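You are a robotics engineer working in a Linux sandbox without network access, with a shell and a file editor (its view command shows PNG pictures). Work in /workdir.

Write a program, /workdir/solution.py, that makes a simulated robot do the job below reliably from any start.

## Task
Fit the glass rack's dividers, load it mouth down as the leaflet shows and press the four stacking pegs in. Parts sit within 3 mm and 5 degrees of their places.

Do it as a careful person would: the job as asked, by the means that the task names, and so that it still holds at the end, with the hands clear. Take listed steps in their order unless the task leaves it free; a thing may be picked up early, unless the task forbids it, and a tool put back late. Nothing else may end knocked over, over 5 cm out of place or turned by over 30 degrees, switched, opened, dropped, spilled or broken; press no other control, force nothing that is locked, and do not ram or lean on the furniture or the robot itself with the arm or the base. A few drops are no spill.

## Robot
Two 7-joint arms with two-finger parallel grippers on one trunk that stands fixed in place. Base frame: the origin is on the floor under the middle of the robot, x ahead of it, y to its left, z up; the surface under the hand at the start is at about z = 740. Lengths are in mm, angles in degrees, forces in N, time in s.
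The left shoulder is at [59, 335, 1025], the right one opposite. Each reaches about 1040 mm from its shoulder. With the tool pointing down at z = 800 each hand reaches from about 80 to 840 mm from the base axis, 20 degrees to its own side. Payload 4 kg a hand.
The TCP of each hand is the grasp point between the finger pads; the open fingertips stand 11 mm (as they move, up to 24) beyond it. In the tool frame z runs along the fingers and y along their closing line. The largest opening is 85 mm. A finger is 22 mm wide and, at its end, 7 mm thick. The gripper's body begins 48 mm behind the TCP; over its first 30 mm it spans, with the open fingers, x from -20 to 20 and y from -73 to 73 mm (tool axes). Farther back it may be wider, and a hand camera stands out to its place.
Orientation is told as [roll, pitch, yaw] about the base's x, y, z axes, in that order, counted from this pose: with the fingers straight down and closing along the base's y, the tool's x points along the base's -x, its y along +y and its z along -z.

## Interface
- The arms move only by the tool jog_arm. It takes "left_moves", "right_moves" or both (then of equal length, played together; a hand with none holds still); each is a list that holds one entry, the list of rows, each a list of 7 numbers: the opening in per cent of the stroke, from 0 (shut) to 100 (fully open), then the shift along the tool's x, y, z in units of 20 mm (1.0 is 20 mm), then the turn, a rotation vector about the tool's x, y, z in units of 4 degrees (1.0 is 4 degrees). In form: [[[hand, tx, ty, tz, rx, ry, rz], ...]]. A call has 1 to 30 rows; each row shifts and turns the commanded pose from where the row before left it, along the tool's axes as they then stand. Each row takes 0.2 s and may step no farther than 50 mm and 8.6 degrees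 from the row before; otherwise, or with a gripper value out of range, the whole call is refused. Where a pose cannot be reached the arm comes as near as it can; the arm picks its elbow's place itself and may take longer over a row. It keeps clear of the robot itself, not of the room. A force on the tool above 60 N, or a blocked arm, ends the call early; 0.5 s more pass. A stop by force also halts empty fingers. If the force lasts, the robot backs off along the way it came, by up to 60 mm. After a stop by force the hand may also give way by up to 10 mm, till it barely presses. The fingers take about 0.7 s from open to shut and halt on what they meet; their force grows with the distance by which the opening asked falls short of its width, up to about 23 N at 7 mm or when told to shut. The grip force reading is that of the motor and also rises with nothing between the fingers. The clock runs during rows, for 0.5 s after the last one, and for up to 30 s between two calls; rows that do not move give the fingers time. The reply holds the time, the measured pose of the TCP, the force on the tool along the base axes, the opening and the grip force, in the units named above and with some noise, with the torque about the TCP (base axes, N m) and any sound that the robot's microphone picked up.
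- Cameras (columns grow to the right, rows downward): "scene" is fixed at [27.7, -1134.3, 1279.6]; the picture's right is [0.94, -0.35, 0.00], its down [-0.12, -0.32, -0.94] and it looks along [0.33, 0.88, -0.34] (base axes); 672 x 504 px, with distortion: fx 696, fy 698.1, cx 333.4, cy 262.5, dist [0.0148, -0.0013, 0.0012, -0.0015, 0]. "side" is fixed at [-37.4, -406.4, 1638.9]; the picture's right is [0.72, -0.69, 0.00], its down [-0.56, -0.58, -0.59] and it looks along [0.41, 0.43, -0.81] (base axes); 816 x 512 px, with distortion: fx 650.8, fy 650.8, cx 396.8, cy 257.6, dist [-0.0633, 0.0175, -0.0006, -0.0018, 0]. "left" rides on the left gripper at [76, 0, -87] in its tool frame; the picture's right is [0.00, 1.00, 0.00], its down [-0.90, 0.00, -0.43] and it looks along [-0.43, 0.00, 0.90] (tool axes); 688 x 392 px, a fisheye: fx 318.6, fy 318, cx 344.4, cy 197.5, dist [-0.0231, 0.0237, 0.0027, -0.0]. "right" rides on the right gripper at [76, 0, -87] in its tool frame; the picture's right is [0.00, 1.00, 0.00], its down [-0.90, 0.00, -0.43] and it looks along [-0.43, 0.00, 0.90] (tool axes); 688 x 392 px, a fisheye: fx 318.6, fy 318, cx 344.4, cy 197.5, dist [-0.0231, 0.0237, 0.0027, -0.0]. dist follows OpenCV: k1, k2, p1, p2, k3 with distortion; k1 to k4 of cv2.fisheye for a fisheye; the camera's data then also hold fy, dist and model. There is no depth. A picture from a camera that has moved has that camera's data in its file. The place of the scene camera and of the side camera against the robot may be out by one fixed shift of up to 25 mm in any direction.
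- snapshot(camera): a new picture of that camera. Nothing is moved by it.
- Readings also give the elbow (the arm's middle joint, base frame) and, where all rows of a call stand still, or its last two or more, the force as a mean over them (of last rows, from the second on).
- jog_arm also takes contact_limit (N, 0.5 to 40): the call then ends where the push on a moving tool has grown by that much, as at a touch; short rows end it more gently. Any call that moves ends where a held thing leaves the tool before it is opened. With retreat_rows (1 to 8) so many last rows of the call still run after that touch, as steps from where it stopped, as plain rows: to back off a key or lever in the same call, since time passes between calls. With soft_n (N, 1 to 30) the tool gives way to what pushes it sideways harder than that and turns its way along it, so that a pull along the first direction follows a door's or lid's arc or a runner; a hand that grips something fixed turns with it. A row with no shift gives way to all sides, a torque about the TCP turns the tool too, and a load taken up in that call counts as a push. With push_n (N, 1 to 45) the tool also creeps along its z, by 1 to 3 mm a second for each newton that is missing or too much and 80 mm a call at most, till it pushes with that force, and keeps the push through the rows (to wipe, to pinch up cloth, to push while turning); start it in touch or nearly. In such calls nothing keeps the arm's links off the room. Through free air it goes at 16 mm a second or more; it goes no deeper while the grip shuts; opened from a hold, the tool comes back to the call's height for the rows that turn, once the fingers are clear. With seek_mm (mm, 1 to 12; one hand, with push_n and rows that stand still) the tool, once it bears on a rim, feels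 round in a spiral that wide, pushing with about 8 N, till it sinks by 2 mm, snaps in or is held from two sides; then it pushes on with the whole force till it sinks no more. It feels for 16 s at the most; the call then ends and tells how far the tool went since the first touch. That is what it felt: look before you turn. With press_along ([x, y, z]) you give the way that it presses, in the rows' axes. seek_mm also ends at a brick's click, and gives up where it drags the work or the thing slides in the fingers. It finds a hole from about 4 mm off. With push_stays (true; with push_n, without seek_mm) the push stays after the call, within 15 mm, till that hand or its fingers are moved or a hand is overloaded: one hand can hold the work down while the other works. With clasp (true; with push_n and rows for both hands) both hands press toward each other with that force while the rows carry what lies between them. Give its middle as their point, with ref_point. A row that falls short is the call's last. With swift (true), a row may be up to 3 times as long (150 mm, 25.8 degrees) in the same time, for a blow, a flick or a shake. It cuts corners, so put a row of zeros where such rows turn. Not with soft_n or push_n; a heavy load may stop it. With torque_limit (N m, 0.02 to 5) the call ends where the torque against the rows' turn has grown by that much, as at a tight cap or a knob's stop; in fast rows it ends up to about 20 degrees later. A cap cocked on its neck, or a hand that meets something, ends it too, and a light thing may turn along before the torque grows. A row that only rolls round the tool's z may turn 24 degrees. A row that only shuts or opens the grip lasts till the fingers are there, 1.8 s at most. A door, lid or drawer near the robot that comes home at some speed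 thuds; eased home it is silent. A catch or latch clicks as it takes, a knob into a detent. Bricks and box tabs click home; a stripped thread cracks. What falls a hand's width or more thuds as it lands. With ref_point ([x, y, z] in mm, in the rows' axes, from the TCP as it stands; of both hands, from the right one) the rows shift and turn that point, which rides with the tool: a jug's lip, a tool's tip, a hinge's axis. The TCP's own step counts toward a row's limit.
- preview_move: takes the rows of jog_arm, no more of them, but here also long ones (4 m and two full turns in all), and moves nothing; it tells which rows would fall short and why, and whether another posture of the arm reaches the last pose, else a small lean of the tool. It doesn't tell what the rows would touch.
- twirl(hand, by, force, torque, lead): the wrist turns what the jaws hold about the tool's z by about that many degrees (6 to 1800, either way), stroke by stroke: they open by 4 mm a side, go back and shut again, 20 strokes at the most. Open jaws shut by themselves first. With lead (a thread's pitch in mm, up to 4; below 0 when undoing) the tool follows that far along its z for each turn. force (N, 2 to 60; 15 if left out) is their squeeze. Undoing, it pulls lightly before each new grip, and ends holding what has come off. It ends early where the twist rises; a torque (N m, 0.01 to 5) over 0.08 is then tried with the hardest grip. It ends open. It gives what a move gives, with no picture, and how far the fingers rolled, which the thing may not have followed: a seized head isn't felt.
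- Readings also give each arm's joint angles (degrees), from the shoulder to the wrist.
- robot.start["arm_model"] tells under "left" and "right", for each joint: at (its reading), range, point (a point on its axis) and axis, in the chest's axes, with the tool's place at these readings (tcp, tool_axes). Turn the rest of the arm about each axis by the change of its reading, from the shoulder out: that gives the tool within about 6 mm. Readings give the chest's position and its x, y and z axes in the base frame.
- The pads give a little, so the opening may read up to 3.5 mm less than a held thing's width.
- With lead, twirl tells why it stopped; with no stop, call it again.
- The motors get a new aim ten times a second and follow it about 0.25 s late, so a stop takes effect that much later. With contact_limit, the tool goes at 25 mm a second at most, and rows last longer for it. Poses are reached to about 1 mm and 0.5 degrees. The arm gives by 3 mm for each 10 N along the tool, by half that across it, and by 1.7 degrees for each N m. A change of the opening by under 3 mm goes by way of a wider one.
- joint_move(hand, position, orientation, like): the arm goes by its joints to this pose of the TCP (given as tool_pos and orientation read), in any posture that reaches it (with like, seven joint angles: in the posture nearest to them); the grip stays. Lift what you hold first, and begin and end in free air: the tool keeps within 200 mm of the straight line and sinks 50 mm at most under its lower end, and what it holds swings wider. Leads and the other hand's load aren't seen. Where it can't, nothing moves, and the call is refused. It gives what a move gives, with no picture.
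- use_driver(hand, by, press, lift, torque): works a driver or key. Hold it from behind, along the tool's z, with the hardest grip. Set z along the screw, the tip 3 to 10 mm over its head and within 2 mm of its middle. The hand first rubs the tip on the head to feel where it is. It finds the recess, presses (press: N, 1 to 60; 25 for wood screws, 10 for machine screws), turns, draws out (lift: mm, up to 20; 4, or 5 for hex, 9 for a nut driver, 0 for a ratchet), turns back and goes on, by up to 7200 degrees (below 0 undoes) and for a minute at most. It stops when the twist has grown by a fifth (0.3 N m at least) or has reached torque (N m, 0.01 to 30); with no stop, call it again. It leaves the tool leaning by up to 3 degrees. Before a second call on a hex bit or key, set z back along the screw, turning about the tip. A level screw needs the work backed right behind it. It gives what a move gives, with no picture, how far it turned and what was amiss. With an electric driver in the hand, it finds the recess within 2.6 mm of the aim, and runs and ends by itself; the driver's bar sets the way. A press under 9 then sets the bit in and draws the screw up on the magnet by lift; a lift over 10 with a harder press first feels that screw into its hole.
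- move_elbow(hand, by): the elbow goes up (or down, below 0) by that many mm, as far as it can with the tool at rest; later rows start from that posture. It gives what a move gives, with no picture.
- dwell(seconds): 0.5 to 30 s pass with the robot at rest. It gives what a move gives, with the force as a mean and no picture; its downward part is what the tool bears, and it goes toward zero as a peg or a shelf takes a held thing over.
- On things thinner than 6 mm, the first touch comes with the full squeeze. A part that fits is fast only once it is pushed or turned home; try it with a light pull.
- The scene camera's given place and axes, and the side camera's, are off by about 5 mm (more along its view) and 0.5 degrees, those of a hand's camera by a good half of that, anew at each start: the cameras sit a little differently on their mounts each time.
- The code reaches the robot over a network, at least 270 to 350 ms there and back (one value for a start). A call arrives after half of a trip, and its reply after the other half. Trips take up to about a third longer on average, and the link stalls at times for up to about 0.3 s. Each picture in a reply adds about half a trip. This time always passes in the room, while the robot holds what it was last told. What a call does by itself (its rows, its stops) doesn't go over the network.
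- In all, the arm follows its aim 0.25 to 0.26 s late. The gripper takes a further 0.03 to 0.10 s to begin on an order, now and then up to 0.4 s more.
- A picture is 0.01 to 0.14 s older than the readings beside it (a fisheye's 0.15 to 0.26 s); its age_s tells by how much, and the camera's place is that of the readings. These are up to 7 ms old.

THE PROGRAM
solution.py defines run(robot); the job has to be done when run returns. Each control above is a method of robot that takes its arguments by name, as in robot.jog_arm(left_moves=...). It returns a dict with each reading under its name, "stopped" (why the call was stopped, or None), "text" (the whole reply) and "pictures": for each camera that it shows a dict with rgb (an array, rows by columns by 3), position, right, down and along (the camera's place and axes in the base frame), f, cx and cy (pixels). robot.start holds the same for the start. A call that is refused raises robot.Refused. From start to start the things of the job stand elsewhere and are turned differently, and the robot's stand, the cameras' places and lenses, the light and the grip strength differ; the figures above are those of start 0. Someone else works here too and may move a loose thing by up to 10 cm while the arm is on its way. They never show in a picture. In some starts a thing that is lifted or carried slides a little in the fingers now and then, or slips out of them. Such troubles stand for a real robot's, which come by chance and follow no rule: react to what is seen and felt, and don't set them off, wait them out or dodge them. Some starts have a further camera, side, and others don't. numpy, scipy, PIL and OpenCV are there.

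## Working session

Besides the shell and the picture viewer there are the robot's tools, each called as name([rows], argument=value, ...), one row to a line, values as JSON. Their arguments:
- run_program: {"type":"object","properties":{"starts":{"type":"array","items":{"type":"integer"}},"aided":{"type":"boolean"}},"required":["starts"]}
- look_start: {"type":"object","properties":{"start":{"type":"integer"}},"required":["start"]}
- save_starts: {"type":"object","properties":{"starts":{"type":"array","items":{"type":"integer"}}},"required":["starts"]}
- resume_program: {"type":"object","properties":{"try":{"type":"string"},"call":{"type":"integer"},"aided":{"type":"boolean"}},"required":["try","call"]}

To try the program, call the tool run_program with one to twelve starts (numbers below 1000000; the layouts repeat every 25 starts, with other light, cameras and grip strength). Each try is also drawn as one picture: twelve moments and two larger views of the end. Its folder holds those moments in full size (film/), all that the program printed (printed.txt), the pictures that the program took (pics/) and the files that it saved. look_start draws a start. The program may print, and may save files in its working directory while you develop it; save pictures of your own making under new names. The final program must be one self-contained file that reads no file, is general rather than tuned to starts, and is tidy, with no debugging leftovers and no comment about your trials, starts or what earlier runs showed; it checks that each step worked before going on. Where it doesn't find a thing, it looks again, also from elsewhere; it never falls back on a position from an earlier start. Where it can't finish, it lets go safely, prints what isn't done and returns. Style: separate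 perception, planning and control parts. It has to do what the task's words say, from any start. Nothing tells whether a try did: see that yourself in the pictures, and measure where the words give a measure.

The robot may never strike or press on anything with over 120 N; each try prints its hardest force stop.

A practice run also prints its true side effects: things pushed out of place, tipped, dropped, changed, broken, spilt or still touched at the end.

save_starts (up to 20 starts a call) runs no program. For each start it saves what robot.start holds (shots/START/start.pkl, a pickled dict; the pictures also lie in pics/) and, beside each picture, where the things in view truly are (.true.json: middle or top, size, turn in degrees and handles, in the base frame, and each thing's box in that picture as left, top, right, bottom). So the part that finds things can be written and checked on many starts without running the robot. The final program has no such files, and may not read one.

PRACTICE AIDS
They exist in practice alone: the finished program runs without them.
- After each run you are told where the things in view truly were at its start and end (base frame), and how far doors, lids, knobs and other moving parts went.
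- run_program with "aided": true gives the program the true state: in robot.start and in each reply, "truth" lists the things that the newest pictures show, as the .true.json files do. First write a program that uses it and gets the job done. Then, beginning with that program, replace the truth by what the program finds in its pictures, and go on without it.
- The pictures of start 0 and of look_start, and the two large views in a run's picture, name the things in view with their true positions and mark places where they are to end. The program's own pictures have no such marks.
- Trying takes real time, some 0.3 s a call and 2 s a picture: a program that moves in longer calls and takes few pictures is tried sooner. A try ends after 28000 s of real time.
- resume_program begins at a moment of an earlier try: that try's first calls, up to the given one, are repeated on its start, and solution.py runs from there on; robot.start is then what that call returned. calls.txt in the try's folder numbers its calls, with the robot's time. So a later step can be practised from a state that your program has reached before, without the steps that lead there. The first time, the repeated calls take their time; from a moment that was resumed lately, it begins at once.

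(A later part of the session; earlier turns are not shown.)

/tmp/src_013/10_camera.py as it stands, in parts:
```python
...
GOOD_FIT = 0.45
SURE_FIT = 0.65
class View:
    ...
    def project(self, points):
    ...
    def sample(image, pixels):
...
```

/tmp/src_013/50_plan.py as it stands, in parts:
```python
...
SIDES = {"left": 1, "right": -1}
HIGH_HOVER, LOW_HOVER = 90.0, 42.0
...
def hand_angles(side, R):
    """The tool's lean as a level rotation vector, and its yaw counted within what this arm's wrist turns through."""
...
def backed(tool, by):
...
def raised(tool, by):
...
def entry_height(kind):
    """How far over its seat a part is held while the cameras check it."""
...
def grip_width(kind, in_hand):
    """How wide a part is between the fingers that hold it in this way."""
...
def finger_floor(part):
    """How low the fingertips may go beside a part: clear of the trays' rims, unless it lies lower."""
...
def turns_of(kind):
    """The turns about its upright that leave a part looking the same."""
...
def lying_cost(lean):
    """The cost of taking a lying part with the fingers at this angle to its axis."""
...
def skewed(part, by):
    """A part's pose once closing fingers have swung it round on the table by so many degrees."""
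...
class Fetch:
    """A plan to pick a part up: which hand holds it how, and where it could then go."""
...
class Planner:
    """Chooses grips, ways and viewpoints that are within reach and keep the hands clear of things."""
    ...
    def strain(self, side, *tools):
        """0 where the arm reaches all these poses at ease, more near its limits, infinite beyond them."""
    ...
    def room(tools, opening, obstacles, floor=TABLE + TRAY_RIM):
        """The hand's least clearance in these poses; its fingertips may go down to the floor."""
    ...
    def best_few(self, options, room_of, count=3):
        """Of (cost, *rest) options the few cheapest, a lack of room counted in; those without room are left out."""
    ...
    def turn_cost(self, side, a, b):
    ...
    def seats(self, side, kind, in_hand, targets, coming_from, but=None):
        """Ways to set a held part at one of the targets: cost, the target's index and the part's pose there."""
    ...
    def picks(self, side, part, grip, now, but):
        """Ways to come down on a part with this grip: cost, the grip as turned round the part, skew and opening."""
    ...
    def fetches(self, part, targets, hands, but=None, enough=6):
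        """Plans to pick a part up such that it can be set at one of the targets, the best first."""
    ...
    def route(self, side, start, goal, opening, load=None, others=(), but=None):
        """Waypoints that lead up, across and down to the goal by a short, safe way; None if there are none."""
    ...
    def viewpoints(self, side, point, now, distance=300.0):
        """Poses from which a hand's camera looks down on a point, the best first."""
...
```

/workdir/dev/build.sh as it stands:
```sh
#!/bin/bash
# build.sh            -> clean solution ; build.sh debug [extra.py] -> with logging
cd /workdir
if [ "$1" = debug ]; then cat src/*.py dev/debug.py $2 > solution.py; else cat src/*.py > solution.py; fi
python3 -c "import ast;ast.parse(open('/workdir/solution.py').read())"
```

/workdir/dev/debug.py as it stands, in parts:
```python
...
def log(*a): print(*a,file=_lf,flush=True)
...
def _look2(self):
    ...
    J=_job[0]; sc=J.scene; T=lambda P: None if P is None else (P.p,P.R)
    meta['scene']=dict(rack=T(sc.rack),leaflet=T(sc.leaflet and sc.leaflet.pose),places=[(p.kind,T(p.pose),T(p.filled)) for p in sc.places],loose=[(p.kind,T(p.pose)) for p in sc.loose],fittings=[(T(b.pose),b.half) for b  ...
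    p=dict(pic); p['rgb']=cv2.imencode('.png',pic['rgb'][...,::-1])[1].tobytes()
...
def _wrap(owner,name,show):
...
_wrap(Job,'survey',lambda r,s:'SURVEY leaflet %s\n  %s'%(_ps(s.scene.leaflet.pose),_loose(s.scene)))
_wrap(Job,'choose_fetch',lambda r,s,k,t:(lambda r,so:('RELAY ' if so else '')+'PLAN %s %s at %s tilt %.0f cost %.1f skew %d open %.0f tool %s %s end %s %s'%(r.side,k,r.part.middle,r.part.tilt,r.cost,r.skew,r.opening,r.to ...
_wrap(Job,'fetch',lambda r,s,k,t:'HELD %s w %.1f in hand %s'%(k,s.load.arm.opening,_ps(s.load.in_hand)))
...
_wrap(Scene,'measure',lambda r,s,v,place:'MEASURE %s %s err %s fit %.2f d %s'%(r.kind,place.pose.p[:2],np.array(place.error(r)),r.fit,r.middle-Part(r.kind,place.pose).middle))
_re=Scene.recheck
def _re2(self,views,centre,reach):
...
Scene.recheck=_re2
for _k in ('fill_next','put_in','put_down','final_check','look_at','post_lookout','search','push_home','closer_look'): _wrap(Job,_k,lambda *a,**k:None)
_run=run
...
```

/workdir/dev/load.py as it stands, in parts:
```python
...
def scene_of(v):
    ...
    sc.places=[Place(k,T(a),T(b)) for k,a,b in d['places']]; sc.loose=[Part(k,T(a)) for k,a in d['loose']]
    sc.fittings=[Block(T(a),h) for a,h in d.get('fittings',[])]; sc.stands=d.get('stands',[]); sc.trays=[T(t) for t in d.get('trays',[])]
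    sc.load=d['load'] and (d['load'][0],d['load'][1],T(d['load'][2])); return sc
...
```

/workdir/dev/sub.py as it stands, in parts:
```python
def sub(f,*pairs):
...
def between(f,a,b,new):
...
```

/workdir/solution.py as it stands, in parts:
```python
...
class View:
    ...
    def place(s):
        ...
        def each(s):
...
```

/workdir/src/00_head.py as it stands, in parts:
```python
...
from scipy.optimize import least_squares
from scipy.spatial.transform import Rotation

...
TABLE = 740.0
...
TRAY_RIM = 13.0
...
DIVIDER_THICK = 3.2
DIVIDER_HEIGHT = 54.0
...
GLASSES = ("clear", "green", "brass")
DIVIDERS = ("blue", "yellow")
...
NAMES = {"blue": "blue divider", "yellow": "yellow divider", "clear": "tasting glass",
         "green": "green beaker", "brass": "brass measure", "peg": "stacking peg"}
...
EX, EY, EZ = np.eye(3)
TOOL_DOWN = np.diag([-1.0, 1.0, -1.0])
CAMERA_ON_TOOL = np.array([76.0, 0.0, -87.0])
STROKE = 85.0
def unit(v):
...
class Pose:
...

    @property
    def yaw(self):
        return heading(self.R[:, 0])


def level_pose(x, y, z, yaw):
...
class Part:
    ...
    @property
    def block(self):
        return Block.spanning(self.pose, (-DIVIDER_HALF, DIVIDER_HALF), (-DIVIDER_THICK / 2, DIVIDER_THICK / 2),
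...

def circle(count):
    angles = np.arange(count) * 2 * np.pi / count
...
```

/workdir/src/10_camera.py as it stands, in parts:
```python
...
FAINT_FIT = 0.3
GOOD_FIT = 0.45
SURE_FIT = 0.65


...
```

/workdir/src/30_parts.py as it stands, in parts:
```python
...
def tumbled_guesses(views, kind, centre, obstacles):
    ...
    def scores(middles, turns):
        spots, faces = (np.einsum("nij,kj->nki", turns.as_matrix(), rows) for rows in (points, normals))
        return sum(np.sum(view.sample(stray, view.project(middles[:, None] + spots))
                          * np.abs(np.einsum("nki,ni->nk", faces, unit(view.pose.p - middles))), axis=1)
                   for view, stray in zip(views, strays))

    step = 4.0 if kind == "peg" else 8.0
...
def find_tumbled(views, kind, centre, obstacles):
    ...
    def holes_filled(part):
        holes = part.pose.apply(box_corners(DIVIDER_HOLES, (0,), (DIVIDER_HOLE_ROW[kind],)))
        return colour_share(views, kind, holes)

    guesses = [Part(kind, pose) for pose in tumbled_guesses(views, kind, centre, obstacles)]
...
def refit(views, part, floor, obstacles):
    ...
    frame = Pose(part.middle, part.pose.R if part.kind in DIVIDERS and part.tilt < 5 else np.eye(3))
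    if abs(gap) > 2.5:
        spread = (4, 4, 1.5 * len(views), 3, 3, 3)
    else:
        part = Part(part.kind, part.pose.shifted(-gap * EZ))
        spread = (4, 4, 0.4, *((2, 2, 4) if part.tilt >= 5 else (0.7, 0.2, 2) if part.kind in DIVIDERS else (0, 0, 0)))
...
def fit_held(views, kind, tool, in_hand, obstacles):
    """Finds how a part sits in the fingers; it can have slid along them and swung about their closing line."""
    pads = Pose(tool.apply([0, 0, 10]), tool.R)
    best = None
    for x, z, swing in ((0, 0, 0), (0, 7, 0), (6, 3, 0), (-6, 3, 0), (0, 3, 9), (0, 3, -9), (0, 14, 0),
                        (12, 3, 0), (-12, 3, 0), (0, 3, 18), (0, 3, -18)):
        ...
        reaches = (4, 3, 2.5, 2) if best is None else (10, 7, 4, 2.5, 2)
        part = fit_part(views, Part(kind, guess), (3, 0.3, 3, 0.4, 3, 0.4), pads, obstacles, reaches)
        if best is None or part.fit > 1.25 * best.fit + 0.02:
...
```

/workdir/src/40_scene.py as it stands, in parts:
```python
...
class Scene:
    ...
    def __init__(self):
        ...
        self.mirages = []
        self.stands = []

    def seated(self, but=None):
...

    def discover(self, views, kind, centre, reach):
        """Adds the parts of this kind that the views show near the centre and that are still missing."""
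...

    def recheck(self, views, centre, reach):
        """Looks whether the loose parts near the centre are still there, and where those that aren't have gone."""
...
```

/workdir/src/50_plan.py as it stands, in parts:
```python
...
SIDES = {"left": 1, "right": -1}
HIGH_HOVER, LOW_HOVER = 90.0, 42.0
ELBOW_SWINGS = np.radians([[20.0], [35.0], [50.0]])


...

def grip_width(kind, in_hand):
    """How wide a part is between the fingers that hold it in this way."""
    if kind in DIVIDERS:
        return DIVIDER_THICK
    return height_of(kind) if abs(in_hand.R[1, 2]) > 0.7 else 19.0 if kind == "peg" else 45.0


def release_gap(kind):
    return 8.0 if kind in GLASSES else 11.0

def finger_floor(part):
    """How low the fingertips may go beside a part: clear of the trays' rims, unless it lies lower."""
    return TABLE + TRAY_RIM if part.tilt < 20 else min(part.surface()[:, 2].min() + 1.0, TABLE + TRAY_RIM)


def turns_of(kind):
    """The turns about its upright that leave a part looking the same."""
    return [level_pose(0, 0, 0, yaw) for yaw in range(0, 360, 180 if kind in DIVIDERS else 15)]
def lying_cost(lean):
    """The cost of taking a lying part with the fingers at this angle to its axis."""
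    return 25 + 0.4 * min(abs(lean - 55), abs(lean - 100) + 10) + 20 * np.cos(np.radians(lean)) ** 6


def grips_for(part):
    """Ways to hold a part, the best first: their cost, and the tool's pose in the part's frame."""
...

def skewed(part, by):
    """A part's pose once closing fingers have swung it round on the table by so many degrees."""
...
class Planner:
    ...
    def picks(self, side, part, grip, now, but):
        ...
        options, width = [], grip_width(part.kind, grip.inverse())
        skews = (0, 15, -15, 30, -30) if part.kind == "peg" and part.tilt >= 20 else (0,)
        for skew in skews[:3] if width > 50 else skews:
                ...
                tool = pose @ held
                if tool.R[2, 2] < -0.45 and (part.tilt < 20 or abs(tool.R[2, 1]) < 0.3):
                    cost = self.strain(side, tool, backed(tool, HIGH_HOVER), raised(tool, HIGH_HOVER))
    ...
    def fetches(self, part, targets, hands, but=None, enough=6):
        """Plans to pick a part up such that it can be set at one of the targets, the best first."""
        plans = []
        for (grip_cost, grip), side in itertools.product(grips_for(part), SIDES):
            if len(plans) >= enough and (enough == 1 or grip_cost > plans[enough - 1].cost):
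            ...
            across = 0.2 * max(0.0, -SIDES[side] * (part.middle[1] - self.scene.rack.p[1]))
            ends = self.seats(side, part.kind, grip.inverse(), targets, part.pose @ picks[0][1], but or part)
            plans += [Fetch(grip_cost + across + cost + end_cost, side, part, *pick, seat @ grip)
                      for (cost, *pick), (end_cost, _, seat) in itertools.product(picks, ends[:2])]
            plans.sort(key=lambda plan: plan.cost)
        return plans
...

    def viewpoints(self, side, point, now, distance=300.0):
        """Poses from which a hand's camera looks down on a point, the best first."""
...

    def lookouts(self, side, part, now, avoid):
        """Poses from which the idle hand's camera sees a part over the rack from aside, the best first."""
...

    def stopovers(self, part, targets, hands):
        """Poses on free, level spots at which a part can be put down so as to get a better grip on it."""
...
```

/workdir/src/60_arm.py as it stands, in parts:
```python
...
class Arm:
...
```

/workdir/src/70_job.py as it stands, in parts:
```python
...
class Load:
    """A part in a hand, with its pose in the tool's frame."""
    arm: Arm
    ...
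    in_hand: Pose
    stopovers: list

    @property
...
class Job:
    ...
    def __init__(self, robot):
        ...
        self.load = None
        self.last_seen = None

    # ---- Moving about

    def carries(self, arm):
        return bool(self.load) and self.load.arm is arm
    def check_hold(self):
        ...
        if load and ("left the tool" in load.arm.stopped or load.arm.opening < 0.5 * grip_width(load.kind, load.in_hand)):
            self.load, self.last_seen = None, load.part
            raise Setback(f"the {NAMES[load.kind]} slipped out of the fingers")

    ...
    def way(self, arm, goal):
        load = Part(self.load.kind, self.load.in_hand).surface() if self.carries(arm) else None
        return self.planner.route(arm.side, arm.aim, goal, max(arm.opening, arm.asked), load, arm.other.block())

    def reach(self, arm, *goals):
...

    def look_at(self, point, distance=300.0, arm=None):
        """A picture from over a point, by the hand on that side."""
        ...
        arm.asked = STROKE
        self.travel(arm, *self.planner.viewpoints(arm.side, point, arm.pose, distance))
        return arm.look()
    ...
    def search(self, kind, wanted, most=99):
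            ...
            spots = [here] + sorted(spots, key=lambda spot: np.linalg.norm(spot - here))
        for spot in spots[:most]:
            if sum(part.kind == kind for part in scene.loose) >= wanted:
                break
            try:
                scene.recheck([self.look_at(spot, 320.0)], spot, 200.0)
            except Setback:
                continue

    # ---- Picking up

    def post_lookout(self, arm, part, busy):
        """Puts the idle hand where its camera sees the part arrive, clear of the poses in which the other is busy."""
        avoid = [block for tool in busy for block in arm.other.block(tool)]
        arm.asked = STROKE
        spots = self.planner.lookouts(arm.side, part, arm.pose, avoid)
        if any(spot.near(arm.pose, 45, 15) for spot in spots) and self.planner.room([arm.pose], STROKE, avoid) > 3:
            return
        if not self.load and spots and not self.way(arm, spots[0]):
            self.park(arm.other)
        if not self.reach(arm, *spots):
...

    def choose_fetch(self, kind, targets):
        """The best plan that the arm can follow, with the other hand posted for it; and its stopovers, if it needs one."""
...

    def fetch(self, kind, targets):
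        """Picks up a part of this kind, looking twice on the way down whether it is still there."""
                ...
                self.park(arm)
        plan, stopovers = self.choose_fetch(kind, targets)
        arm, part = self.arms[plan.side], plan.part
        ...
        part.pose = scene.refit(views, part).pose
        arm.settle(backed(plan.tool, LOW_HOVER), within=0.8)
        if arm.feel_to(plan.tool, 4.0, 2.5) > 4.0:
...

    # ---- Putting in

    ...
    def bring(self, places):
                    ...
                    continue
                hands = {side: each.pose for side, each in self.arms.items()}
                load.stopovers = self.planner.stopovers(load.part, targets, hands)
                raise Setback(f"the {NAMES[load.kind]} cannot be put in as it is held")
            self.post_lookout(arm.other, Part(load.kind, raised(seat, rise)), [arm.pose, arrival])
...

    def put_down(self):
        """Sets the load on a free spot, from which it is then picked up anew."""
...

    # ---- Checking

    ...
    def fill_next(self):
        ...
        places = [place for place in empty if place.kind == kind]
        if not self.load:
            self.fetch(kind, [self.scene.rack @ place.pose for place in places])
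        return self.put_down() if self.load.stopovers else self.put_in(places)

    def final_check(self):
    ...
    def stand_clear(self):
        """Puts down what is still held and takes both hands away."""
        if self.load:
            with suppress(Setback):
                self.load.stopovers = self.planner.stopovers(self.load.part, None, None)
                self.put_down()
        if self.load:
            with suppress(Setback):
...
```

```bash
cd /workdir; cat > /tmp/e.py <<'EOF'
exec(open('/workdir/dev/sub.py').read())
sub('30_parts.py',('''        return sum(np.sum(view.sample(stray, view.project(middles[:, None] + spots))
                          * np.abs(np.einsum("nki,ni->nk", faces, unit(view.pose.p - middles))), axis=1)
                   for view, stray in zip(views, strays))
''','''        spots += middles[:, None]
        covered = sum(view.sample(stray, view.project(spots))
                      * np.abs(np.einsum("nki,ni->nk", faces, unit(view.pose.p - middles)))
                      for view, stray in zip(views, strays))
        return covered.sum(axis=1) - 0.05 * np.maximum(TABLE - spots[..., 2].min(axis=1), 0)
'''),
('''        return colour_share(views, kind, holes)
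''','''        return colour_share(views, kind, holes) - 0.12 * part.axis[2]
'''),
('''    if abs(gap) > 2.5:
        spread = (4, 4, 1.5 * len(views), 3, 3, 3)
    else:
''','''    if abs(gap) > 2.5 or 8 < part.tilt < 80:
        spread = (2, 2, 0.5 * len(views), 1.5, 1.5, 2)
    else:
        gap -= DIVIDER_THICK / 2 * abs(part.pose.R[2, 1]) if part.kind in DIVIDERS else 0
'''),
('''    pads = Pose(tool.apply([0, 0, 10]), tool.R)
''','''    pads = Pose(tool.apply([0, 0, 10]), tool.R)
    roll = 4 if grip_width(kind, in_hand) == DIVIDER_HEIGHT else 0.4
'''),('(3, 0.3, 3, 0.4, 3, 0.4)','(3, 0.3, 3, roll, 3, 0.4)'))
between('50_plan.py','def grip_width(kind','def release_gap','')
sub('00_head.py',('def circle(count):','''def grip_width(kind, in_hand):
    """How wide a part is between the fingers that hold it in this way."""
    if abs(in_hand.R[1, 2]) > 0.7:
        return height_of(kind)
    return DIVIDER_THICK if kind in DIVIDERS else 19.0 if kind == "peg" else 45.0


def circle(count):'''))
sub('40_scene.py',('        self.stands = []\n',''))
between('40_scene.py','    def discover(self','    def recheck','''    def admit(self, views, found):
        """Takes up the found parts that fit well; one too many of a kind has to fit clearly better than another."""
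        for part in sorted(found, key=lambda p: -p.fit):
            known = [each for each in self.loose if each.kind == part.kind]
            rival = min(known, key=lambda p: p.fit) if known and self.missing(part.kind) <= 0 else None
            if (rival or self.missing(part.kind) > 0) and self.has_room(part):
                part = self.refit(views, part)
                if part.fit > max(GOOD_FIT, rival.fit + 0.1 if rival else 0):
                    self.loose = [each for each in self.loose if each is not rival] + [part]

    def discover(self, views, kind, centre, reach):
        """Looks near the centre for parts of a kind that stand or lie, unless all of them are surely known."""
        if self.missing(kind) <= 0 and all(part.fit > DOUBTFUL_FIT for part in self.loose if part.kind == kind):
            return
        taken = self.obstacles()
        found = find_standing(views, kind, centre, reach, self.floor, taken)
        if kind == "peg" or (kind in GLASSES and np.max(reach) < 260
                             and sum(p.fit > SURE_FIT and self.has_room(p) for p in found) < self.missing(kind)):
            found += find_lying(views, kind, centre, reach, self.floor, taken)
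        self.admit(views, found)

    def examine(self, views, kind, centre):
        """Looks for a part at the centre that may have come to rest in any pose."""
        taken = self.obstacles()
        tumbled = find_tumbled(views, kind, centre, taken)
        tumbled.fit -= 0.08
        level = find_standing(views, kind, centre, 50.0, self.floor, taken)
        self.admit(views, [self.refit(views, part) for part in level] + [tumbled])

''')
sub('10_camera.py',('GOOD_FIT = 0.45\n','GOOD_FIT = 0.45\nDOUBTFUL_FIT = 0.55\n'))
between('50_plan.py','def finger_floor(part):','def turns_of','''def finger_floor(part):
    """How low the fingertips may go beside a part: clear of the trays' rims, unless it lies lower."""
    lowest = part.surface()[:, 2].min() + (-2.6 if part.kind in DIVIDERS else 1.0)
    return TABLE + TRAY_RIM if part.tilt < 20 else min(lowest, TABLE + TRAY_RIM)


''')
between('50_plan.py','def grips_for(part):','def skewed(part, by):','''def divider_grips(tilt):
    """Pinches on a divider's upper edge; if it has fallen, also on its lower edge and across its face."""
    for lean, along in itertools.product((0, 15, -15, 30, -30), (-10, 0, 10, -17, 17, -52, 52, -66, 66, -80, 80)):
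        yield abs(lean) + 0.3 * abs(along + 6), tool_axes(0, lean), [along, 0, 40], 12
    if tilt >= 20:
        for lean, along in itertools.product((0, 30, -30), (-66, 66, 0)):
            yield 80 + abs(lean), turn(EX, 180) @ tool_axes(0, lean), [along, 0, 14], 12
        for sign, along, past in itertools.product((1, -1), (-55, 55, -80, 80, -20, 20, 0), (7, 1.8)):
            yield 70 + 0.2 * abs(abs(along) - 55) - past, turn(EX, sign * 90), [along, 0, DIVIDER_HEIGHT / 2], past


def glass_grips(kind, tilt):
    """Grips across a glass near its closed end; if it has fallen, also nearer to its mouth."""
    top = height_of(kind) - 20
    for lean in range(-165, 181, 15):
        if tilt < 20 and abs(lean) <= 45:
            yield abs(lean), tool_axes(0, lean), [0, 0, 68], 12
        elif tilt >= 20:
            cost = abs(lean) if tilt < 60 else lying_cost(lean)
            yield from ((cost + 0.6 * (top - height), tool_axes(0, lean), [0, 0, height], 12) for height in (top, 25))


def peg_grips(tilt):
    """Grips across a peg's head; for one that lies they end short of the table, and some go from end to end."""
    if tilt < 60:
        yield from ((abs(lean), tool_axes(0, lean), [0, 0, 37], 12) for lean in range(-45, 46, 15))
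        return
    for lean, sign in itertools.product(range(30, 151, 15), (1, -1)):
        cos, sin = np.cos(np.radians(lean)), np.sin(np.radians(lean))
        for extra, height, depth in ((0, 37, 7.5), (45, 28, 3.5)):
            past = (depth - 11 * abs(cos)) / sin
            yield extra + lying_cost(lean), tool_axes(0, sign * lean), [0, 0, height - 0.5 * (12 - past) * cos], past
    for sign, (aside, past) in itertools.product((1, -1), ((0, 7.5), (2, 5.3), (-2, 5.3), (5.7, 5.3), (-5.7, 5.3))):
        yield 60 + abs(aside), turn(EX, sign * 90), [aside, 0, height_of("peg") / 2], past


def grips_for(kind, tilt):
    """Ways to hold a part, the best first: their cost, and the tool's pose in the part's frame.

    They are listed as cost, the tool's axes, a point of the part and how far the fingertips go past it.
    """
    rows = divider_grips(tilt) if kind in DIVIDERS else peg_grips(tilt) if kind == "peg" else glass_grips(kind, tilt)
    grips = [(cost, Pose(np.array(point, float), R), past) for cost, R, point, past in rows]
    return [(cost, backed(grip, fingertip(grip_width(kind, grip.inverse())) - past))
            for cost, grip, past in sorted(grips, key=lambda row: row[0])]


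''')
sub('50_plan.py',('''    return 25 + 0.4 * min(abs(lean - 55), abs(lean - 100) + 10) + 20 * np.cos(np.radians(lean)) ** 6''',
'''    return 25 + 0.4 * min(abs(abs(lean) - 55), abs(abs(lean) - 100) + 10) + 20 * np.cos(np.radians(lean)) ** 6'''),
('if part.kind == "peg" and part.tilt >= 20 else (0,)','if part.kind == "peg" and part.tilt >= 60 else (0,)'),
('(part.tilt < 20 or abs(tool.R[2, 1]) < 0.3)','(part.kind in DIVIDERS or abs(tool.R[2, 1]) < 0.3)'),
('itertools.product(grips_for(part), SIDES)','itertools.product(grips_for(part.kind, part.tilt), SIDES)'),
('''        """Plans to pick a part up such that it can be set at one of the targets, the best first."""''','''        """Plans to pick a part up such that it can be set at one of the targets, if any are given; the best first."""'''),
('''            ends = self.seats(side, part.kind, grip.inverse(), targets, part.pose @ picks[0][1], but or part)
            plans += [Fetch(grip_cost + across + cost + end_cost, side, part, *pick, seat @ grip)
                      for (cost, *pick), (end_cost, _, seat) in itertools.product(picks, ends[:2])]
''','''            ends = [(0, 0, None)] if targets is None else self.seats(
                side, part.kind, grip.inverse(), targets, part.pose @ picks[0][1], but or part)
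            plans += [Fetch(grip_cost + across + cost + end_cost, side, part, *pick, seat and seat @ grip)
                      for (cost, *pick), (end_cost, _, seat) in itertools.product(picks, ends[:2])]
'''))
between('50_plan.py','    def viewpoints(self','    def lookouts','''    def viewpoints(self, side, point, now, distance, earlier=()):
        """Poses from which a hand's camera looks down on a point, from another side than the earlier views."""
        options, obstacles = [], self.scene.obstacles()
        for yaw, lean in itertools.product(range(0, 360, 30), (0, 15, -15, -30, 30)):
            R = tool_axes(yaw, lean)
            sight = R @ turn(EY, -14) @ EZ
            tool = Pose(point - distance * sight - R @ CAMERA_ON_TOOL, R)
            cost = sum(1.5 * max(0.0, 42 - angle_between(sight, point - view.pose.p)) for view in earlier)
            cost += 40 * (self.scene.leaflet.distance(point - np.outer((60, 120, 180), sight)).min() < 10)
            options.append((self.strain(side, tool) + self.turn_cost(side, now, tool) + 0.3 * abs(lean + 5) + cost, tool))
        return [tool for _, tool in self.best_few(options, lambda tool: self.room([tool], STROKE, obstacles), 5)]

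''')
between('50_plan.py','    def stopovers(self',None,'''    def free_spots(self, but):
        """Level spots on and beside the trays with room round them, the best few on either side of the rack."""
        scene, spots = self.scene, []
        others = scene.obstacles(but) + scene.fittings
        for tray in scene.trays:
            points = tray.apply(box_corners(np.arange(-105, 106, 35), (-220, -75, -38, 0, 38, 75, 220), (0,)))
            points[:, 2] = scene.floor(points)
            rooms = np.array([clearance(others, point[None] + 12 * EZ, enough=90) for point in points])
            for _ in range(3):
                best = np.argmax(rooms - 0.1 * np.abs(points[:, 0] - 500))
                spots += [points[best]] * bool(rooms[best] > 50)
                rooms[np.linalg.norm(points - points[best], axis=1) < 80] = 0
        return spots

    def stopovers(self, part, targets, hands):
        """Sets of poses in which a round part can be put down so as to get a better grip on it, the best set first."""
        kind, spots = part.kind, self.free_spots(part)
        standing = [Pose(spot, np.eye(3)) for spot in spots]
        if kind in GLASSES or part.tilt < 45:
            yield standing
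        taper = (radius_of(kind, 0.9 * part.height) - radius_of(kind, 0.3 * part.height)) / (0.6 * part.height)
        for spot in sorted(spots, key=lambda spot: np.linalg.norm(spot - part.middle)):
            middle = spot + radius_of(kind, part.height / 2) * EZ
            axes = [unit(turn(EZ, yaw) @ EX + taper * EZ) for yaw in range(0, 360, 60)]
            lying = [Part(kind, Pose(middle - axis * part.height / 2, axes_around(axis))) for axis in axes]
            onward = targets + standing if kind in GLASSES else targets
            yield [each.pose for each in lying if self.fetches(each, onward, hands, but=part, enough=1)]

    def handovers(self, side, kind, in_hand, hands):
        """Ways to pass a held divider to the other hand: its pose in the air and that hand's grip, the best first."""
        other = next(each for each in SIDES if each != side)
        giver = in_hand.inverse().apply(hand_balls(round(grip_width(kind, in_hand)))[:, :3])
        grips = [(cost, spin @ grip) for cost, grip in grips_for(kind, 0) for spin in turns_of(kind)]
        options, kept = [], 0
        for cost, grip in grips:
            taker = grip.apply(hand_balls(HANDOVER_OPENING)[:, :3])
            gaps = cdist(giver, taker) - hand_balls(HANDOVER_OPENING)[:, 3]
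            if np.min(gaps.T - hand_balls(round(grip_width(kind, in_hand)))[:, 3]) < 14:
                continue
            for R in Rotation.random(500, self.random).as_matrix():
                pose = Pose(np.array([min(self.scene.leaflet.pose.p[0] - 140, 500), 0, TABLE + 260]), R)
                tools = {side: pose @ in_hand.inverse(), other: pose @ grip}
                if all(tool.R[2, 2] < 0.1 and SIDES[each] * tool.R[1, 2] < -0.3 for each, tool in tools.items()):
                    effort = sum(self.strain(each, tool, backed(tool, HANDOVER_GAP)) + 10 * abs(tool.R[0, 2] - 0.3)
                                 + self.turn_cost(each, hands[each], tool) for each, tool in tools.items())
                    options.append((cost + effort, pose, grip))
            kept += 1
            if kept == 6:
                break
        options = sorted((option for option in options if np.isfinite(option[0])), key=lambda option: option[0])
        return [option[1:] for option in options[:8]]
''')
sub('50_plan.py',('HIGH_HOVER, LOW_HOVER = 90.0, 42.0\n','HIGH_HOVER, LOW_HOVER = 90.0, 42.0\nHANDOVER_GAP, HANDOVER_OPENING = 120.0, 24\n'))
sub('00_head.py',('from scipy.spatial.transform','from scipy.spatial.distance import cdist\nfrom scipy.spatial.transform'))

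# ---------------- job
sub('70_job.py',('''    """A part in a hand, with its pose in the tool's frame."""''','''    """A part in a hand, with its pose in the tool's frame; if that is awkward, it has to be gripped anew."""'''),
('    stopovers: list\n','    awkward: bool\n'),
('''    def carries(self, arm):''','''    @property
    def hands(self):
        return {side: arm.pose for side, arm in self.arms.items()}

    def carries(self, arm):'''),
('''            self.load, self.last_seen = None, load.part
''','''            self.load, self.last_seen, self.dropped = None, load.part, True
'''),
('''        self.last_seen = None

''','''        self.last_seen = None
        self.dropped = False

'''),
('''        return self.planner.route(arm.side, arm.aim, goal, max(arm.opening, arm.asked), load, arm.other.block())
''','''        others = arm.other.block() + ([self.load.part] if self.carries(arm.other) else [])
        return self.planner.route(arm.side, arm.aim, goal, max(arm.opening, arm.asked), load, others)
'''),
('''    def look_at(self, point, distance=300.0, arm=None):''','''    def look_at(self, point, distance, arm=None, earlier=()):'''),
('arm.pose, distance))','arm.pose, distance, earlier))'))
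between('70_job.py','        for spot in spots[:most]:','    # ---- Picking up','''        for spot in spots[:most]:
            if sum(part.kind == kind for part in scene.loose) >= wanted:
                break
            with suppress(Setback):
                views = [self.look_at(spot, 320.0)]
                stray = stray_spot(views[0], kind, spot, scene.obstacles())
                if stray is not None:
                    views = self.look_round(stray, views)
                    scene.examine(views, kind, stray)
                scene.recheck(views, spot, 200.0)

    def look_round(self, point, views):
        """Adds closer pictures of a point from other sides."""
        for _ in range(3):
            with suppress(Setback):
                views = views + [self.look_at(point, 250.0, earlier=views[1:])]
        return views

''')
between('70_job.py','    def choose_fetch(self','    def fetch(self','''    def can_follow(self, plan):
        """Posts the other hand for a plan and tells whether the arm can then go all its way."""
        arm, kind, hover = self.arms[plan.side], plan.part.kind, backed(plan.tool, HIGH_HOVER)
        if plan.end is None:
            self.park(arm.other)
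            onward = [raised(plan.tool, HIGH_HOVER)]
        else:
            arrival = raised(plan.end, entry_height(kind))
            self.post_lookout(arm.other, Part(kind, arrival @ plan.grip.inverse()), [hover, plan.tool, arrival])
            load = Part(kind, plan.grip.inverse()).surface()
            onward = self.planner.route(arm.side, plan.tool, arrival, plan.opening, load, arm.other.block(), plan.part)
            onward = onward and [*onward, plan.end]
        there = onward and self.way(arm, hover)
        return bool(there) and arm.can_pass([*there, plan.tool, *onward])

    def choose_fetch(self, kind, targets):
        """The best plan that the arm can follow, and whether the part has to be gripped anew after it."""
        scene = self.scene
        if self.dropped:
            self.dropped = False
            self.search(kind, sum(part.kind == kind for part in scene.loose) + 1, 4)
        self.search(kind, 1)
        parts = sorted((part for part in scene.loose if part.kind == kind), key=lambda part: (
            part.tilt < 5, not scene.over_rack(part.middle), np.linalg.norm(part.middle - scene.rack.p)))
        for part in parts:
            detours = [None] if kind in DIVIDERS else self.planner.stopovers(part, targets, self.hands)
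            for goals in itertools.chain([targets], detours):
                for plan in self.planner.fetches(part, goals, self.hands)[:10]:
                    if self.can_follow(plan):
                        return plan, goals is not targets
        scene.loose = [part for part in scene.loose if part not in parts]
        self.last_seen = parts[0] if parts else None
        raise Setback(f"no {NAMES[kind]} was found where a hand can take it")

    def close_on(self, arm, kind, tool, grip):
        """Goes the last of the way to a part and shuts the fingers; tells whether they hold it as was planned."""
        arm.settle(backed(tool, LOW_HOVER), within=0.8)
        if arm.feel_to(tool, 4.0, 2.5) > 4.0:
            raise Setback(f"the fingers met something on their way to the {NAMES[kind]}")
        arm.settle(tool, within=0.8, tries=1)
        arm.grip(0)
        off = arm.opening - grip_width(kind, grip.inverse())
        return -5 < off < 7 if kind in GLASSES else -2.4 < off < 1.3

    def take_up(self, arm, kind, pose, awkward):
        in_hand = arm.pose.inverse() @ pose
        self.load = Load(arm, kind, in_hand.shifted(-Part(kind, in_hand).middle[1] * EY), awkward)

''')
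between('70_job.py','        arm.settle(backed(plan.tool, LOW_HOVER), within=0.8)','    # ---- Putting in','''        held = self.close_on(arm, kind, plan.tool, plan.grip)
        if held or arm.opening < 0.3 * grip_width(kind, plan.grip.inverse()):
            scene.loose.remove(part)
            scene.mirages += [] if held else [(kind, part.middle)]
        if not held:
            raise Setback(f"the fingers did not close on the {NAMES[kind]}")
        self.take_up(arm, kind, skewed(part, plan.skew), awkward)

    # ---- Gripping anew

    def hand_over(self):
        """Passes a divider to the other hand, which takes it by its upper edge."""
        load, giver, taker = self.load, self.load.arm, self.load.arm.other
        self.park(taker, untwist=True)
        taker.asked = HANDOVER_OPENING
        for pose, grip in self.planner.handovers(giver.side, load.kind, load.in_hand, self.hands):
            if self.reach(giver, load.tool_for(pose)) and self.reach(taker, backed(pose @ grip, HANDOVER_GAP)):
                break
        else:
            raise Setback(f"the {NAMES[load.kind]} cannot be passed to the other hand")
        try:
            for gap in (HIGH_HOVER, LOW_HOVER):
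                self.sight(rack_too=False)
                self.go(taker, backed(load.part.pose @ grip, gap), step=20.0)
            self.sight(rack_too=False)
            if not self.close_on(taker, load.kind, load.part.pose @ grip, grip):
                raise Setback(f"the fingers did not close on the {NAMES[load.kind]}")
        except Setback:
            taker.draw_back(HANDOVER_GAP)
            raise
        self.take_up(taker, load.kind, load.part.pose, False)
        giver.draw_back(HANDOVER_GAP)
        self.park(giver)

    def put_down(self, targets):
        """Sets the load on a free spot, from which it can be picked up in a better way."""
        load, arm = self.load, self.load.arm
        self.park(arm.other)
        poses = (pose for poses in self.planner.stopovers(load.part, targets, self.hands)
                 for _, _, pose in self.planner.seats(arm.side, load.kind, load.in_hand, poses, arm.pose))
        for pose in poses:
            above = raised(load.tool_for(pose), 40)
            if arm.can_pass([*(self.way(arm, above) or [above]), load.tool_for(pose)]) and self.reach(arm, above):
                break
        else:
            self.park(arm, untwist=True)
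            raise Setback(f"there is no spot to put the {NAMES[load.kind]} down on")
        self.sight(rack_too=False)
        tool = load.tool_for(pose)
        self.go(arm, raised(tool, 15), step=10.0)
        arm.feel_to(raised(tool, -5), 2.5, 9.0)
        self.check_hold()
        self.scene.loose.append(Part(load.kind, pose, 1.0))
        self.let_go()

''')
s=open('/workdir/src/70_job.py').read()
i=s.rindex('    def put_down(self):'); j=s.index('    # ---- Checking')
open('/workdir/src/70_job.py','w').write(s[:i]+s[j:])
sub('70_job.py',('plan, stopovers = self.choose_fetch','plan, awkward = self.choose_fetch'),
('''                hands = {side: each.pose for side, each in self.arms.items()}
                load.stopovers = self.planner.stopovers(load.part, targets, hands)
''','''                load.awkward = True
'''),
('''        if not self.load:
            self.fetch(kind, [self.scene.rack @ place.pose for place in places])
        return self.put_down() if self.load.stopovers else self.put_in(places)
''','''        targets = [self.scene.rack @ place.pose for place in places]
        if not self.load:
            self.fetch(kind, targets)
        if self.load.awkward and kind not in DIVIDERS:
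            self.put_down(targets)
            return False
        if self.load.awkward:
            self.hand_over()
        return self.put_in(places)
'''),
('''        if self.load:
            with suppress(Setback):
                self.load.stopovers = self.planner.stopovers(self.load.part, None, None)
                self.put_down()
''','''        if self.load and self.load.kind not in DIVIDERS:
            with suppress(Setback):
                self.put_down([])
'''))
sub('60_arm.py',('''    def block(self''','''    def draw_back(self, by):
        """Opens the fingers a little and draws the hand back along them."""
        self.grip(min(self.opening + 14, STROKE))
        self.move(backed(self.aim, by), step=20.0)

    def block(self'''))
sub('dev/debug.py',('stands=list(sc.stands),',''),("(r.side,k,r.part.middle,r.part.tilt,r.cost,r.skew,r.opening,r.tool.p,hand_angles(r.side,r.tool.R),r.end.p,hand_angles(r.side,r.end.R))","(r.side,k,r.part.middle,r.part.tilt,r.cost,r.skew,r.opening,r.tool.p,hand_angles(r.side,r.tool.R),r.end and r.end.p,r.end and hand_angles(r.side,r.end.R))"),
("_re=Scene.recheck","""_wrap(None,'find_tumbled',lambda r,*a:'!! TUMBLED %s %s ax%s x%s fit %.2f'%(r.kind,r.middle,(r.axis*100).round(),(r.pose.R[:,0]*100).round(),r.fit))
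_wrap(None,'stray_spot',lambda r,v,k,*a:'  stray %s %s'%(k,r))
_wrap(Scene,'examine',lambda r,s,v,k,c:'!! EXAMINED '+' | '.join('%s t%.0f f%.2f'%(p.middle,p.tilt,p.fit) for p in s.loose if p.kind==k))
_wrap(Planner,'handovers',lambda r,s,side,k,ih,h:'!! HANDOVERS %d %s'%(len(r),r and (hand_angles(side,(r[0][0]@ih.inverse()).R),hand_angles([e for e in SIDES if e!=side][0],(r[0][0]@r[0][1]).R),r[0][1].p)))
_re=Scene.recheck"""),("'put_down',","'put_down','hand_over',"))
sub('dev/load.py',("; sc.stands=d.get('stands',[])",""))
EOF
python3 /tmp/e.py; dev/build.sh; python3 -m pyflakes solution.py; grep -n "stopovers\|stands" solution.py | head -20
cat > /tmp/a.py <<'EOF'
exec(open('/tmp/p.py').read().split("if __name__")[0])
S=pickle.load(open('/tmp/sc51.pkl','rb')); P=Planner(S,pickle.load(open('shots/1/start.pkl','rb'))); hands={sd:Pose(np.array([445,450*SIDES[sd],1030.]),TOOL_DOWN) for sd in SIDES}
print([s.round() for s in P.free_spots(None)])
d=[p for p in S.loose if p.kind=='blue'][0]; S.loose.remove(d)
for flip in (90,-90,130,50):
    part=Part('blue',Pose(np.array([500,540,741.6+(41 if flip==130 else 0)]),turn(EZ,70)@turn(EX,flip))); T=[S.rack@pl.pose for pl in S.places if pl.kind=='blue']
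    t=time.time(); F=P.fetches(part,T,hands); print(flip,part.tilt,len(F),'%.1f'%(time.time()-t)); F=F or P.fetches(part,None,hands); f=F[0]
    print(f.side,f.cost,f.grip.p,f.opening,f.tool.p,hand_angles(f.side,f.tool.R),'%.1f'%(time.time()-t))
    H=P.handovers(f.side,'blue',f.grip.inverse(),hands); o=[e for e in SIDES if e!=f.side][0]
    for pose,g in H[:3]: print('   ',hand_angles(f.side,(pose@f.grip).R),hand_angles(o,(pose@g).R),g.p,'%.1f'%(time.time()-t))
EOF
python3 /tmp/a.py
```

```text
284:    """Where a finger's inner joint stands in the tool's y and z at this opening."""
1152:    def stands_proud(self, part):
1679:    def stopovers(self, part, targets, hands):
2146:            detours = [None] if kind in DIVIDERS else self.planner.stopovers(part, targets, self.hands)
2230:        poses = (pose for poses in self.planner.stopovers(load.part, targets, self.hands)
2301:        """Lowers a divider or a glass until it stands on its seat; tells whether it got there."""
2390:        """Measures the parts at these places and pushes home what stands proud. What sits amiss counts as loose."""
2397:                if not place.holds(part) and place.stands_proud(part):
2400:            stuck = place.kind == "peg" and place.stands_proud(part)
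[array([596., 532., 740.]), array([456., 535., 740.]), array([ 508., -497.,  740.]), array([ 613., -499.,  740.])]
90 89.99999999999999 0 0.4
left 72.4 [55.   18.61 27.  ] 75.0 [544.18 582.45 760.21] [-0. -0. 70.] 0.8
    [-45.6  -19.59  -4.59] [ 45.81 -13.09  12.84] [-17.     0.    52.35] 0.9
    [-50.83 -22.48   5.28] [38.29 -4.62 18.06] [-10.     0.    52.35] 0.9
    [-42.46  -3.25 -14.31] [ 47.02 -17.39  -3.89] [-17.     0.    52.35] 0.9
-90 89.99999999999999 0 0.4
left 72.4 [ 55.   -18.61  27.  ] 75.0 [493.44 600.92 760.21] [ 0.  0. 70.] 0.7
    [-38.73   1.88 172.69] [50.8  -7.67 -4.95] [ 0.    0.   52.35] 0.9
    [-65.23   1.87 182.52] [24.81  3.58 -0.73] [-10.     0.    52.35] 0.9
    [-52.17  11.7  185.78] [38.65 11.52 -6.51] [-10.     0.    52.35] 0.9
130 130.0 0 0.2
left 100.41349794124312 [66.   -0.    1.65] 24.2 [523.76 601.59 781.54] [-17.1  -46.98 250.  ] 0.3
    [-85.54 -18.86 106.84] [ 90.24  19.9  -81.97] [ 0.    0.   52.35] 0.4
    [-82.58  16.98 101.62] [  93.73  -19.27 -124.86] [10.   -0.   52.35] 0.4
    [-84.1  -21.82 124.89] [ 90.13  23.38 -95.8 ] [17.   -0.   52.35] 0.4
50 50.00000000000001 0 0.1
python3.13: No module named pyflakes
Traceback (most recent call last):
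  File "/tmp/a.py", line 7, in <module>
    t=time.time(); F=P.fetches(part,T,hands); print(flip,part.tilt,len(F),'%.1f'%(time.time()-t)); F=F or P.fetches(part,None,hands); f=F[0]
                                                                                                                                        ~^^^
IndexError: list index out of range
```

```bash
cd /workdir; cat > dev/drops.py <<'EOF'

# ---- development only: forced drops
_DROP_KINDS,_DROP_P,_ROWS,_STOP_AFTER=DIVIDERS,0.8,(5,12),4
_armed=[None]; _rng=[None]; _dropped=set()
_tu=Job.take_up
def _tu2(self,arm,kind,pose,awkward):
    _tu(self,arm,kind,pose,awkward)
    if _rng[0] is None: _rng[0]=np.random.default_rng(int(abs(self.scene.rack.p[0]*1e4)))
    n=sum(bool(p.filled) for p in self.scene.places)
    if kind in _DROP_KINDS and n not in _dropped and not awkward:
        _dropped.add(n)
        if _rng[0].random()<_DROP_P: _armed[0]=(arm,int(_rng[0].integers(*_ROWS)))
Job.take_up=_tu2
_j3=Arm._jog
def _jog3(self,poses,**o):
    if not (_armed[0] and _armed[0][0] is self and len(poses)>_armed[0][1] and not o): return _j3(self,poses,**o)
    k=_armed[0][1]; _armed[0]=None; poses=poses[:k+2]; rows=self._rows(poses)
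    for r in rows[k-1:]: r[0]=min(100,(self.opening+9)/0.85)
    self._note(self.robot.jog_arm(**{f"{self.side}_moves":[rows]})); _calls[0]+=1
    self.aim=poses[-1]; self.asked=0; log('!! FORCED DROP row',k,poses[k-1].p)
    _j3(self,[raised(self.aim,10),raised(self.aim,20)]*1)
    self.readings['stopped']='the held thing left the tool'
Arm._jog=_jog3
_fn=Job.fill_next
class _Done(Exception): pass
def _fn2(self):
    if sum(bool(p.filled) for p in self.scene.places)>=_STOP_AFTER: raise _Done
    return _fn(self)
Job.fill_next=_fn2
_do=Job.do
def _do2(self):
    try: _do(self)
    except _Done: pass
Job.do=_do2
EOF
dev/build.sh debug dev/drops.py
```

```text
(no output)
```

run_program(starts=[0,2,3,5,6,7,8,9])

```text
start 0: the program ran to its end; ended at 413 s after 238 calls; force stops 0; side effects: none; picture: runs/014_start0/film.png
truly, at the start (base frame, mm): 
truly, at the end (base frame, mm): 
Not done: 3 of 3 of the kind 'tasting glass' not seen in place.
Not done: 3 of 3 of the kind 'green beaker' not seen in place.
Not done: 3 of 3 of the kind 'brass measure' not seen in place.
Not done: 4 of 4 of the kind 'stacking peg' not seen in place.

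start 2: the program ran to its end; ended at 566 s after 286 calls; force stops 0; side effects: none; picture: runs/014_start2/film.png
truly, at the start (base frame, mm): 
truly, at the end (base frame, mm): 
Stopped: no blue divider was found where a hand can take it.
Not done: 1 of 2 of the kind 'blue divider' not seen in place.
Not done: 2 of 2 of the kind 'yellow divider' not seen in place.
Not done: 3 of 3 of the kind 'tasting glass' not seen in place.
Not done: 3 of 3 of the kind 'green beaker' not seen in place.
Not done: 3 of 3 of the kind 'brass measure' not seen in place.
Not done: 4 of 4 of the kind 'stacking peg' not seen in place.

start 3: the program ran to its end; ended at 398 s after 238 calls; force stops 0; side effects: none; picture: runs/014_start3/film.png
truly, at the start (base frame, mm): 
truly, at the end (base frame, mm): 
Not done: 3 of 3 of the kind 'tasting glass' not seen in place.
Not done: 3 of 3 of the kind 'green beaker' not seen in place.
Not done: 3 of 3 of the kind 'brass measure' not seen in place.
Not done: 4 of 4 of the kind 'stacking peg' not seen in place.

start 5: the program ran to its end; ended at 734 s after 403 calls; force stops 0; side effects: none; picture: runs/014_start5/film.png
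truly, at the start (base frame, mm): 
truly, at the end (base frame, mm): glass rack middle [571.0, -66.0, 770.0], turned -91.0 degrees; blue divider middle [538.0, -65.0, 773.0], turned 89.0 degrees; yellow divider middle [571.0, -33.0, 773.0], turned 179.0 degrees; blue divider middle [604.0, -67.0, 773.0], turned 89.0 degrees; yellow divider middle [571.0, -99.0, 773.0], turned 179.0 degrees; brass measure middle [657.0, -256.0, 782.0], turned 89.0 degrees; brass measure middle [553.0, -420.0, 782.0], turned 89.0 degrees; brass measure middle [455.0, -335.0, 782.0], turned 89.0 degrees; green beaker middle [655.0, -339.0, 785.0], turned 89.0 degrees; green beaker middle [561.0, -260.0, 785.0], turned 88.0 degrees; green beaker middle [453.0, -418.0, 785.0], turned 89.0 degrees; tasting glass middle [526.0, -227.0, 773.0], turned 123.0 degrees; tasting glass middle [555.0, -337.0, 788.0], turned 89.0 degrees; tasting glass middle [653.0, -422.0, 788.0], turned 89.0 degrees; stacking peg middle [419.0, 206.0, 771.0], turned 83.0 degrees; stacking peg middle [806.0, 194.0, 767.0], turned 88.0 degrees
Not done: 3 of 3 of the kind 'tasting glass' not seen in place.
Not done: 3 of 3 of the kind 'green beaker' not seen in place.
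Not done: 3 of 3 of the kind 'brass measure' not seen in place.
Not done: 4 of 4 of the kind 'stacking peg' not seen in place.

start 6: the program ran to its end; ended at 773 s after 409 calls; force stops 0; side effects: none; picture: runs/014_start6/film.png
truly, at the start (base frame, mm): 
truly, at the end (base frame, mm): 
Stopped: no yellow divider was found where a hand can take it.
Not done: 1 of 2 of the kind 'yellow divider' not seen in place.
Not done: 3 of 3 of the kind 'tasting glass' not seen in place.
Not done: 3 of 3 of the kind 'green beaker' not seen in place.
Not done: 3 of 3 of the kind 'brass measure' not seen in place.
Not done: 4 of 4 of the kind 'stacking peg' not seen in place.

start 7: the program ran to its end; ended at 600 s after 317 calls; force stops 0; side effects: none; picture: runs/014_start7/film.png
truly, at the start (base frame, mm): 
truly, at the end (base frame, mm): 
Stopped: no blue divider was found where a hand can take it.
Not done: 1 of 2 of the kind 'blue divider' not seen in place.
Not done: 2 of 2 of the kind 'yellow divider' not seen in place.
Not done: 3 of 3 of the kind 'tasting glass' not seen in place.
Not done: 3 of 3 of the kind 'green beaker' not seen in place.
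Not done: 3 of 3 of the kind 'brass measure' not seen in place.
Not done: 4 of 4 of the kind 'stacking peg' not seen in place.

start 8: the program ran to its end; ended at 549 s after 315 calls; force stops 0; side effects: none; picture: runs/014_start8/film.png
truly, at the start (base frame, mm): 
truly, at the end (base frame, mm): 
Not done: 3 of 3 of the kind 'tasting glass' not seen in place.
Not done: 3 of 3 of the kind 'green beaker' not seen in place.
Not done: 3 of 3 of the kind 'brass measure' not seen in place.
Not done: 4 of 4 of the kind 'stacking peg' not seen in place.

start 9: the program ran to its end; ended at 1642 s after 818 calls; force stops 0; side effects: none; picture: runs/014_start9/film.png
truly, at the start (base frame, mm): 
truly, at the end (base frame, mm): 
Stopped: the yellow divider or its neighbours are not where they were.
Not done: 1 of 2 of the kind 'yellow divider' not seen in place.
Not done: 3 of 3 of the kind 'tasting glass' not seen in place.
Not done: 3 of 3 of the kind 'green beaker' not seen in place.
Not done: 3 of 3 of the kind 'brass measure' not seen in place.
Not done: 4 of 4 of the kind 'stacking peg' not seen in place.
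```

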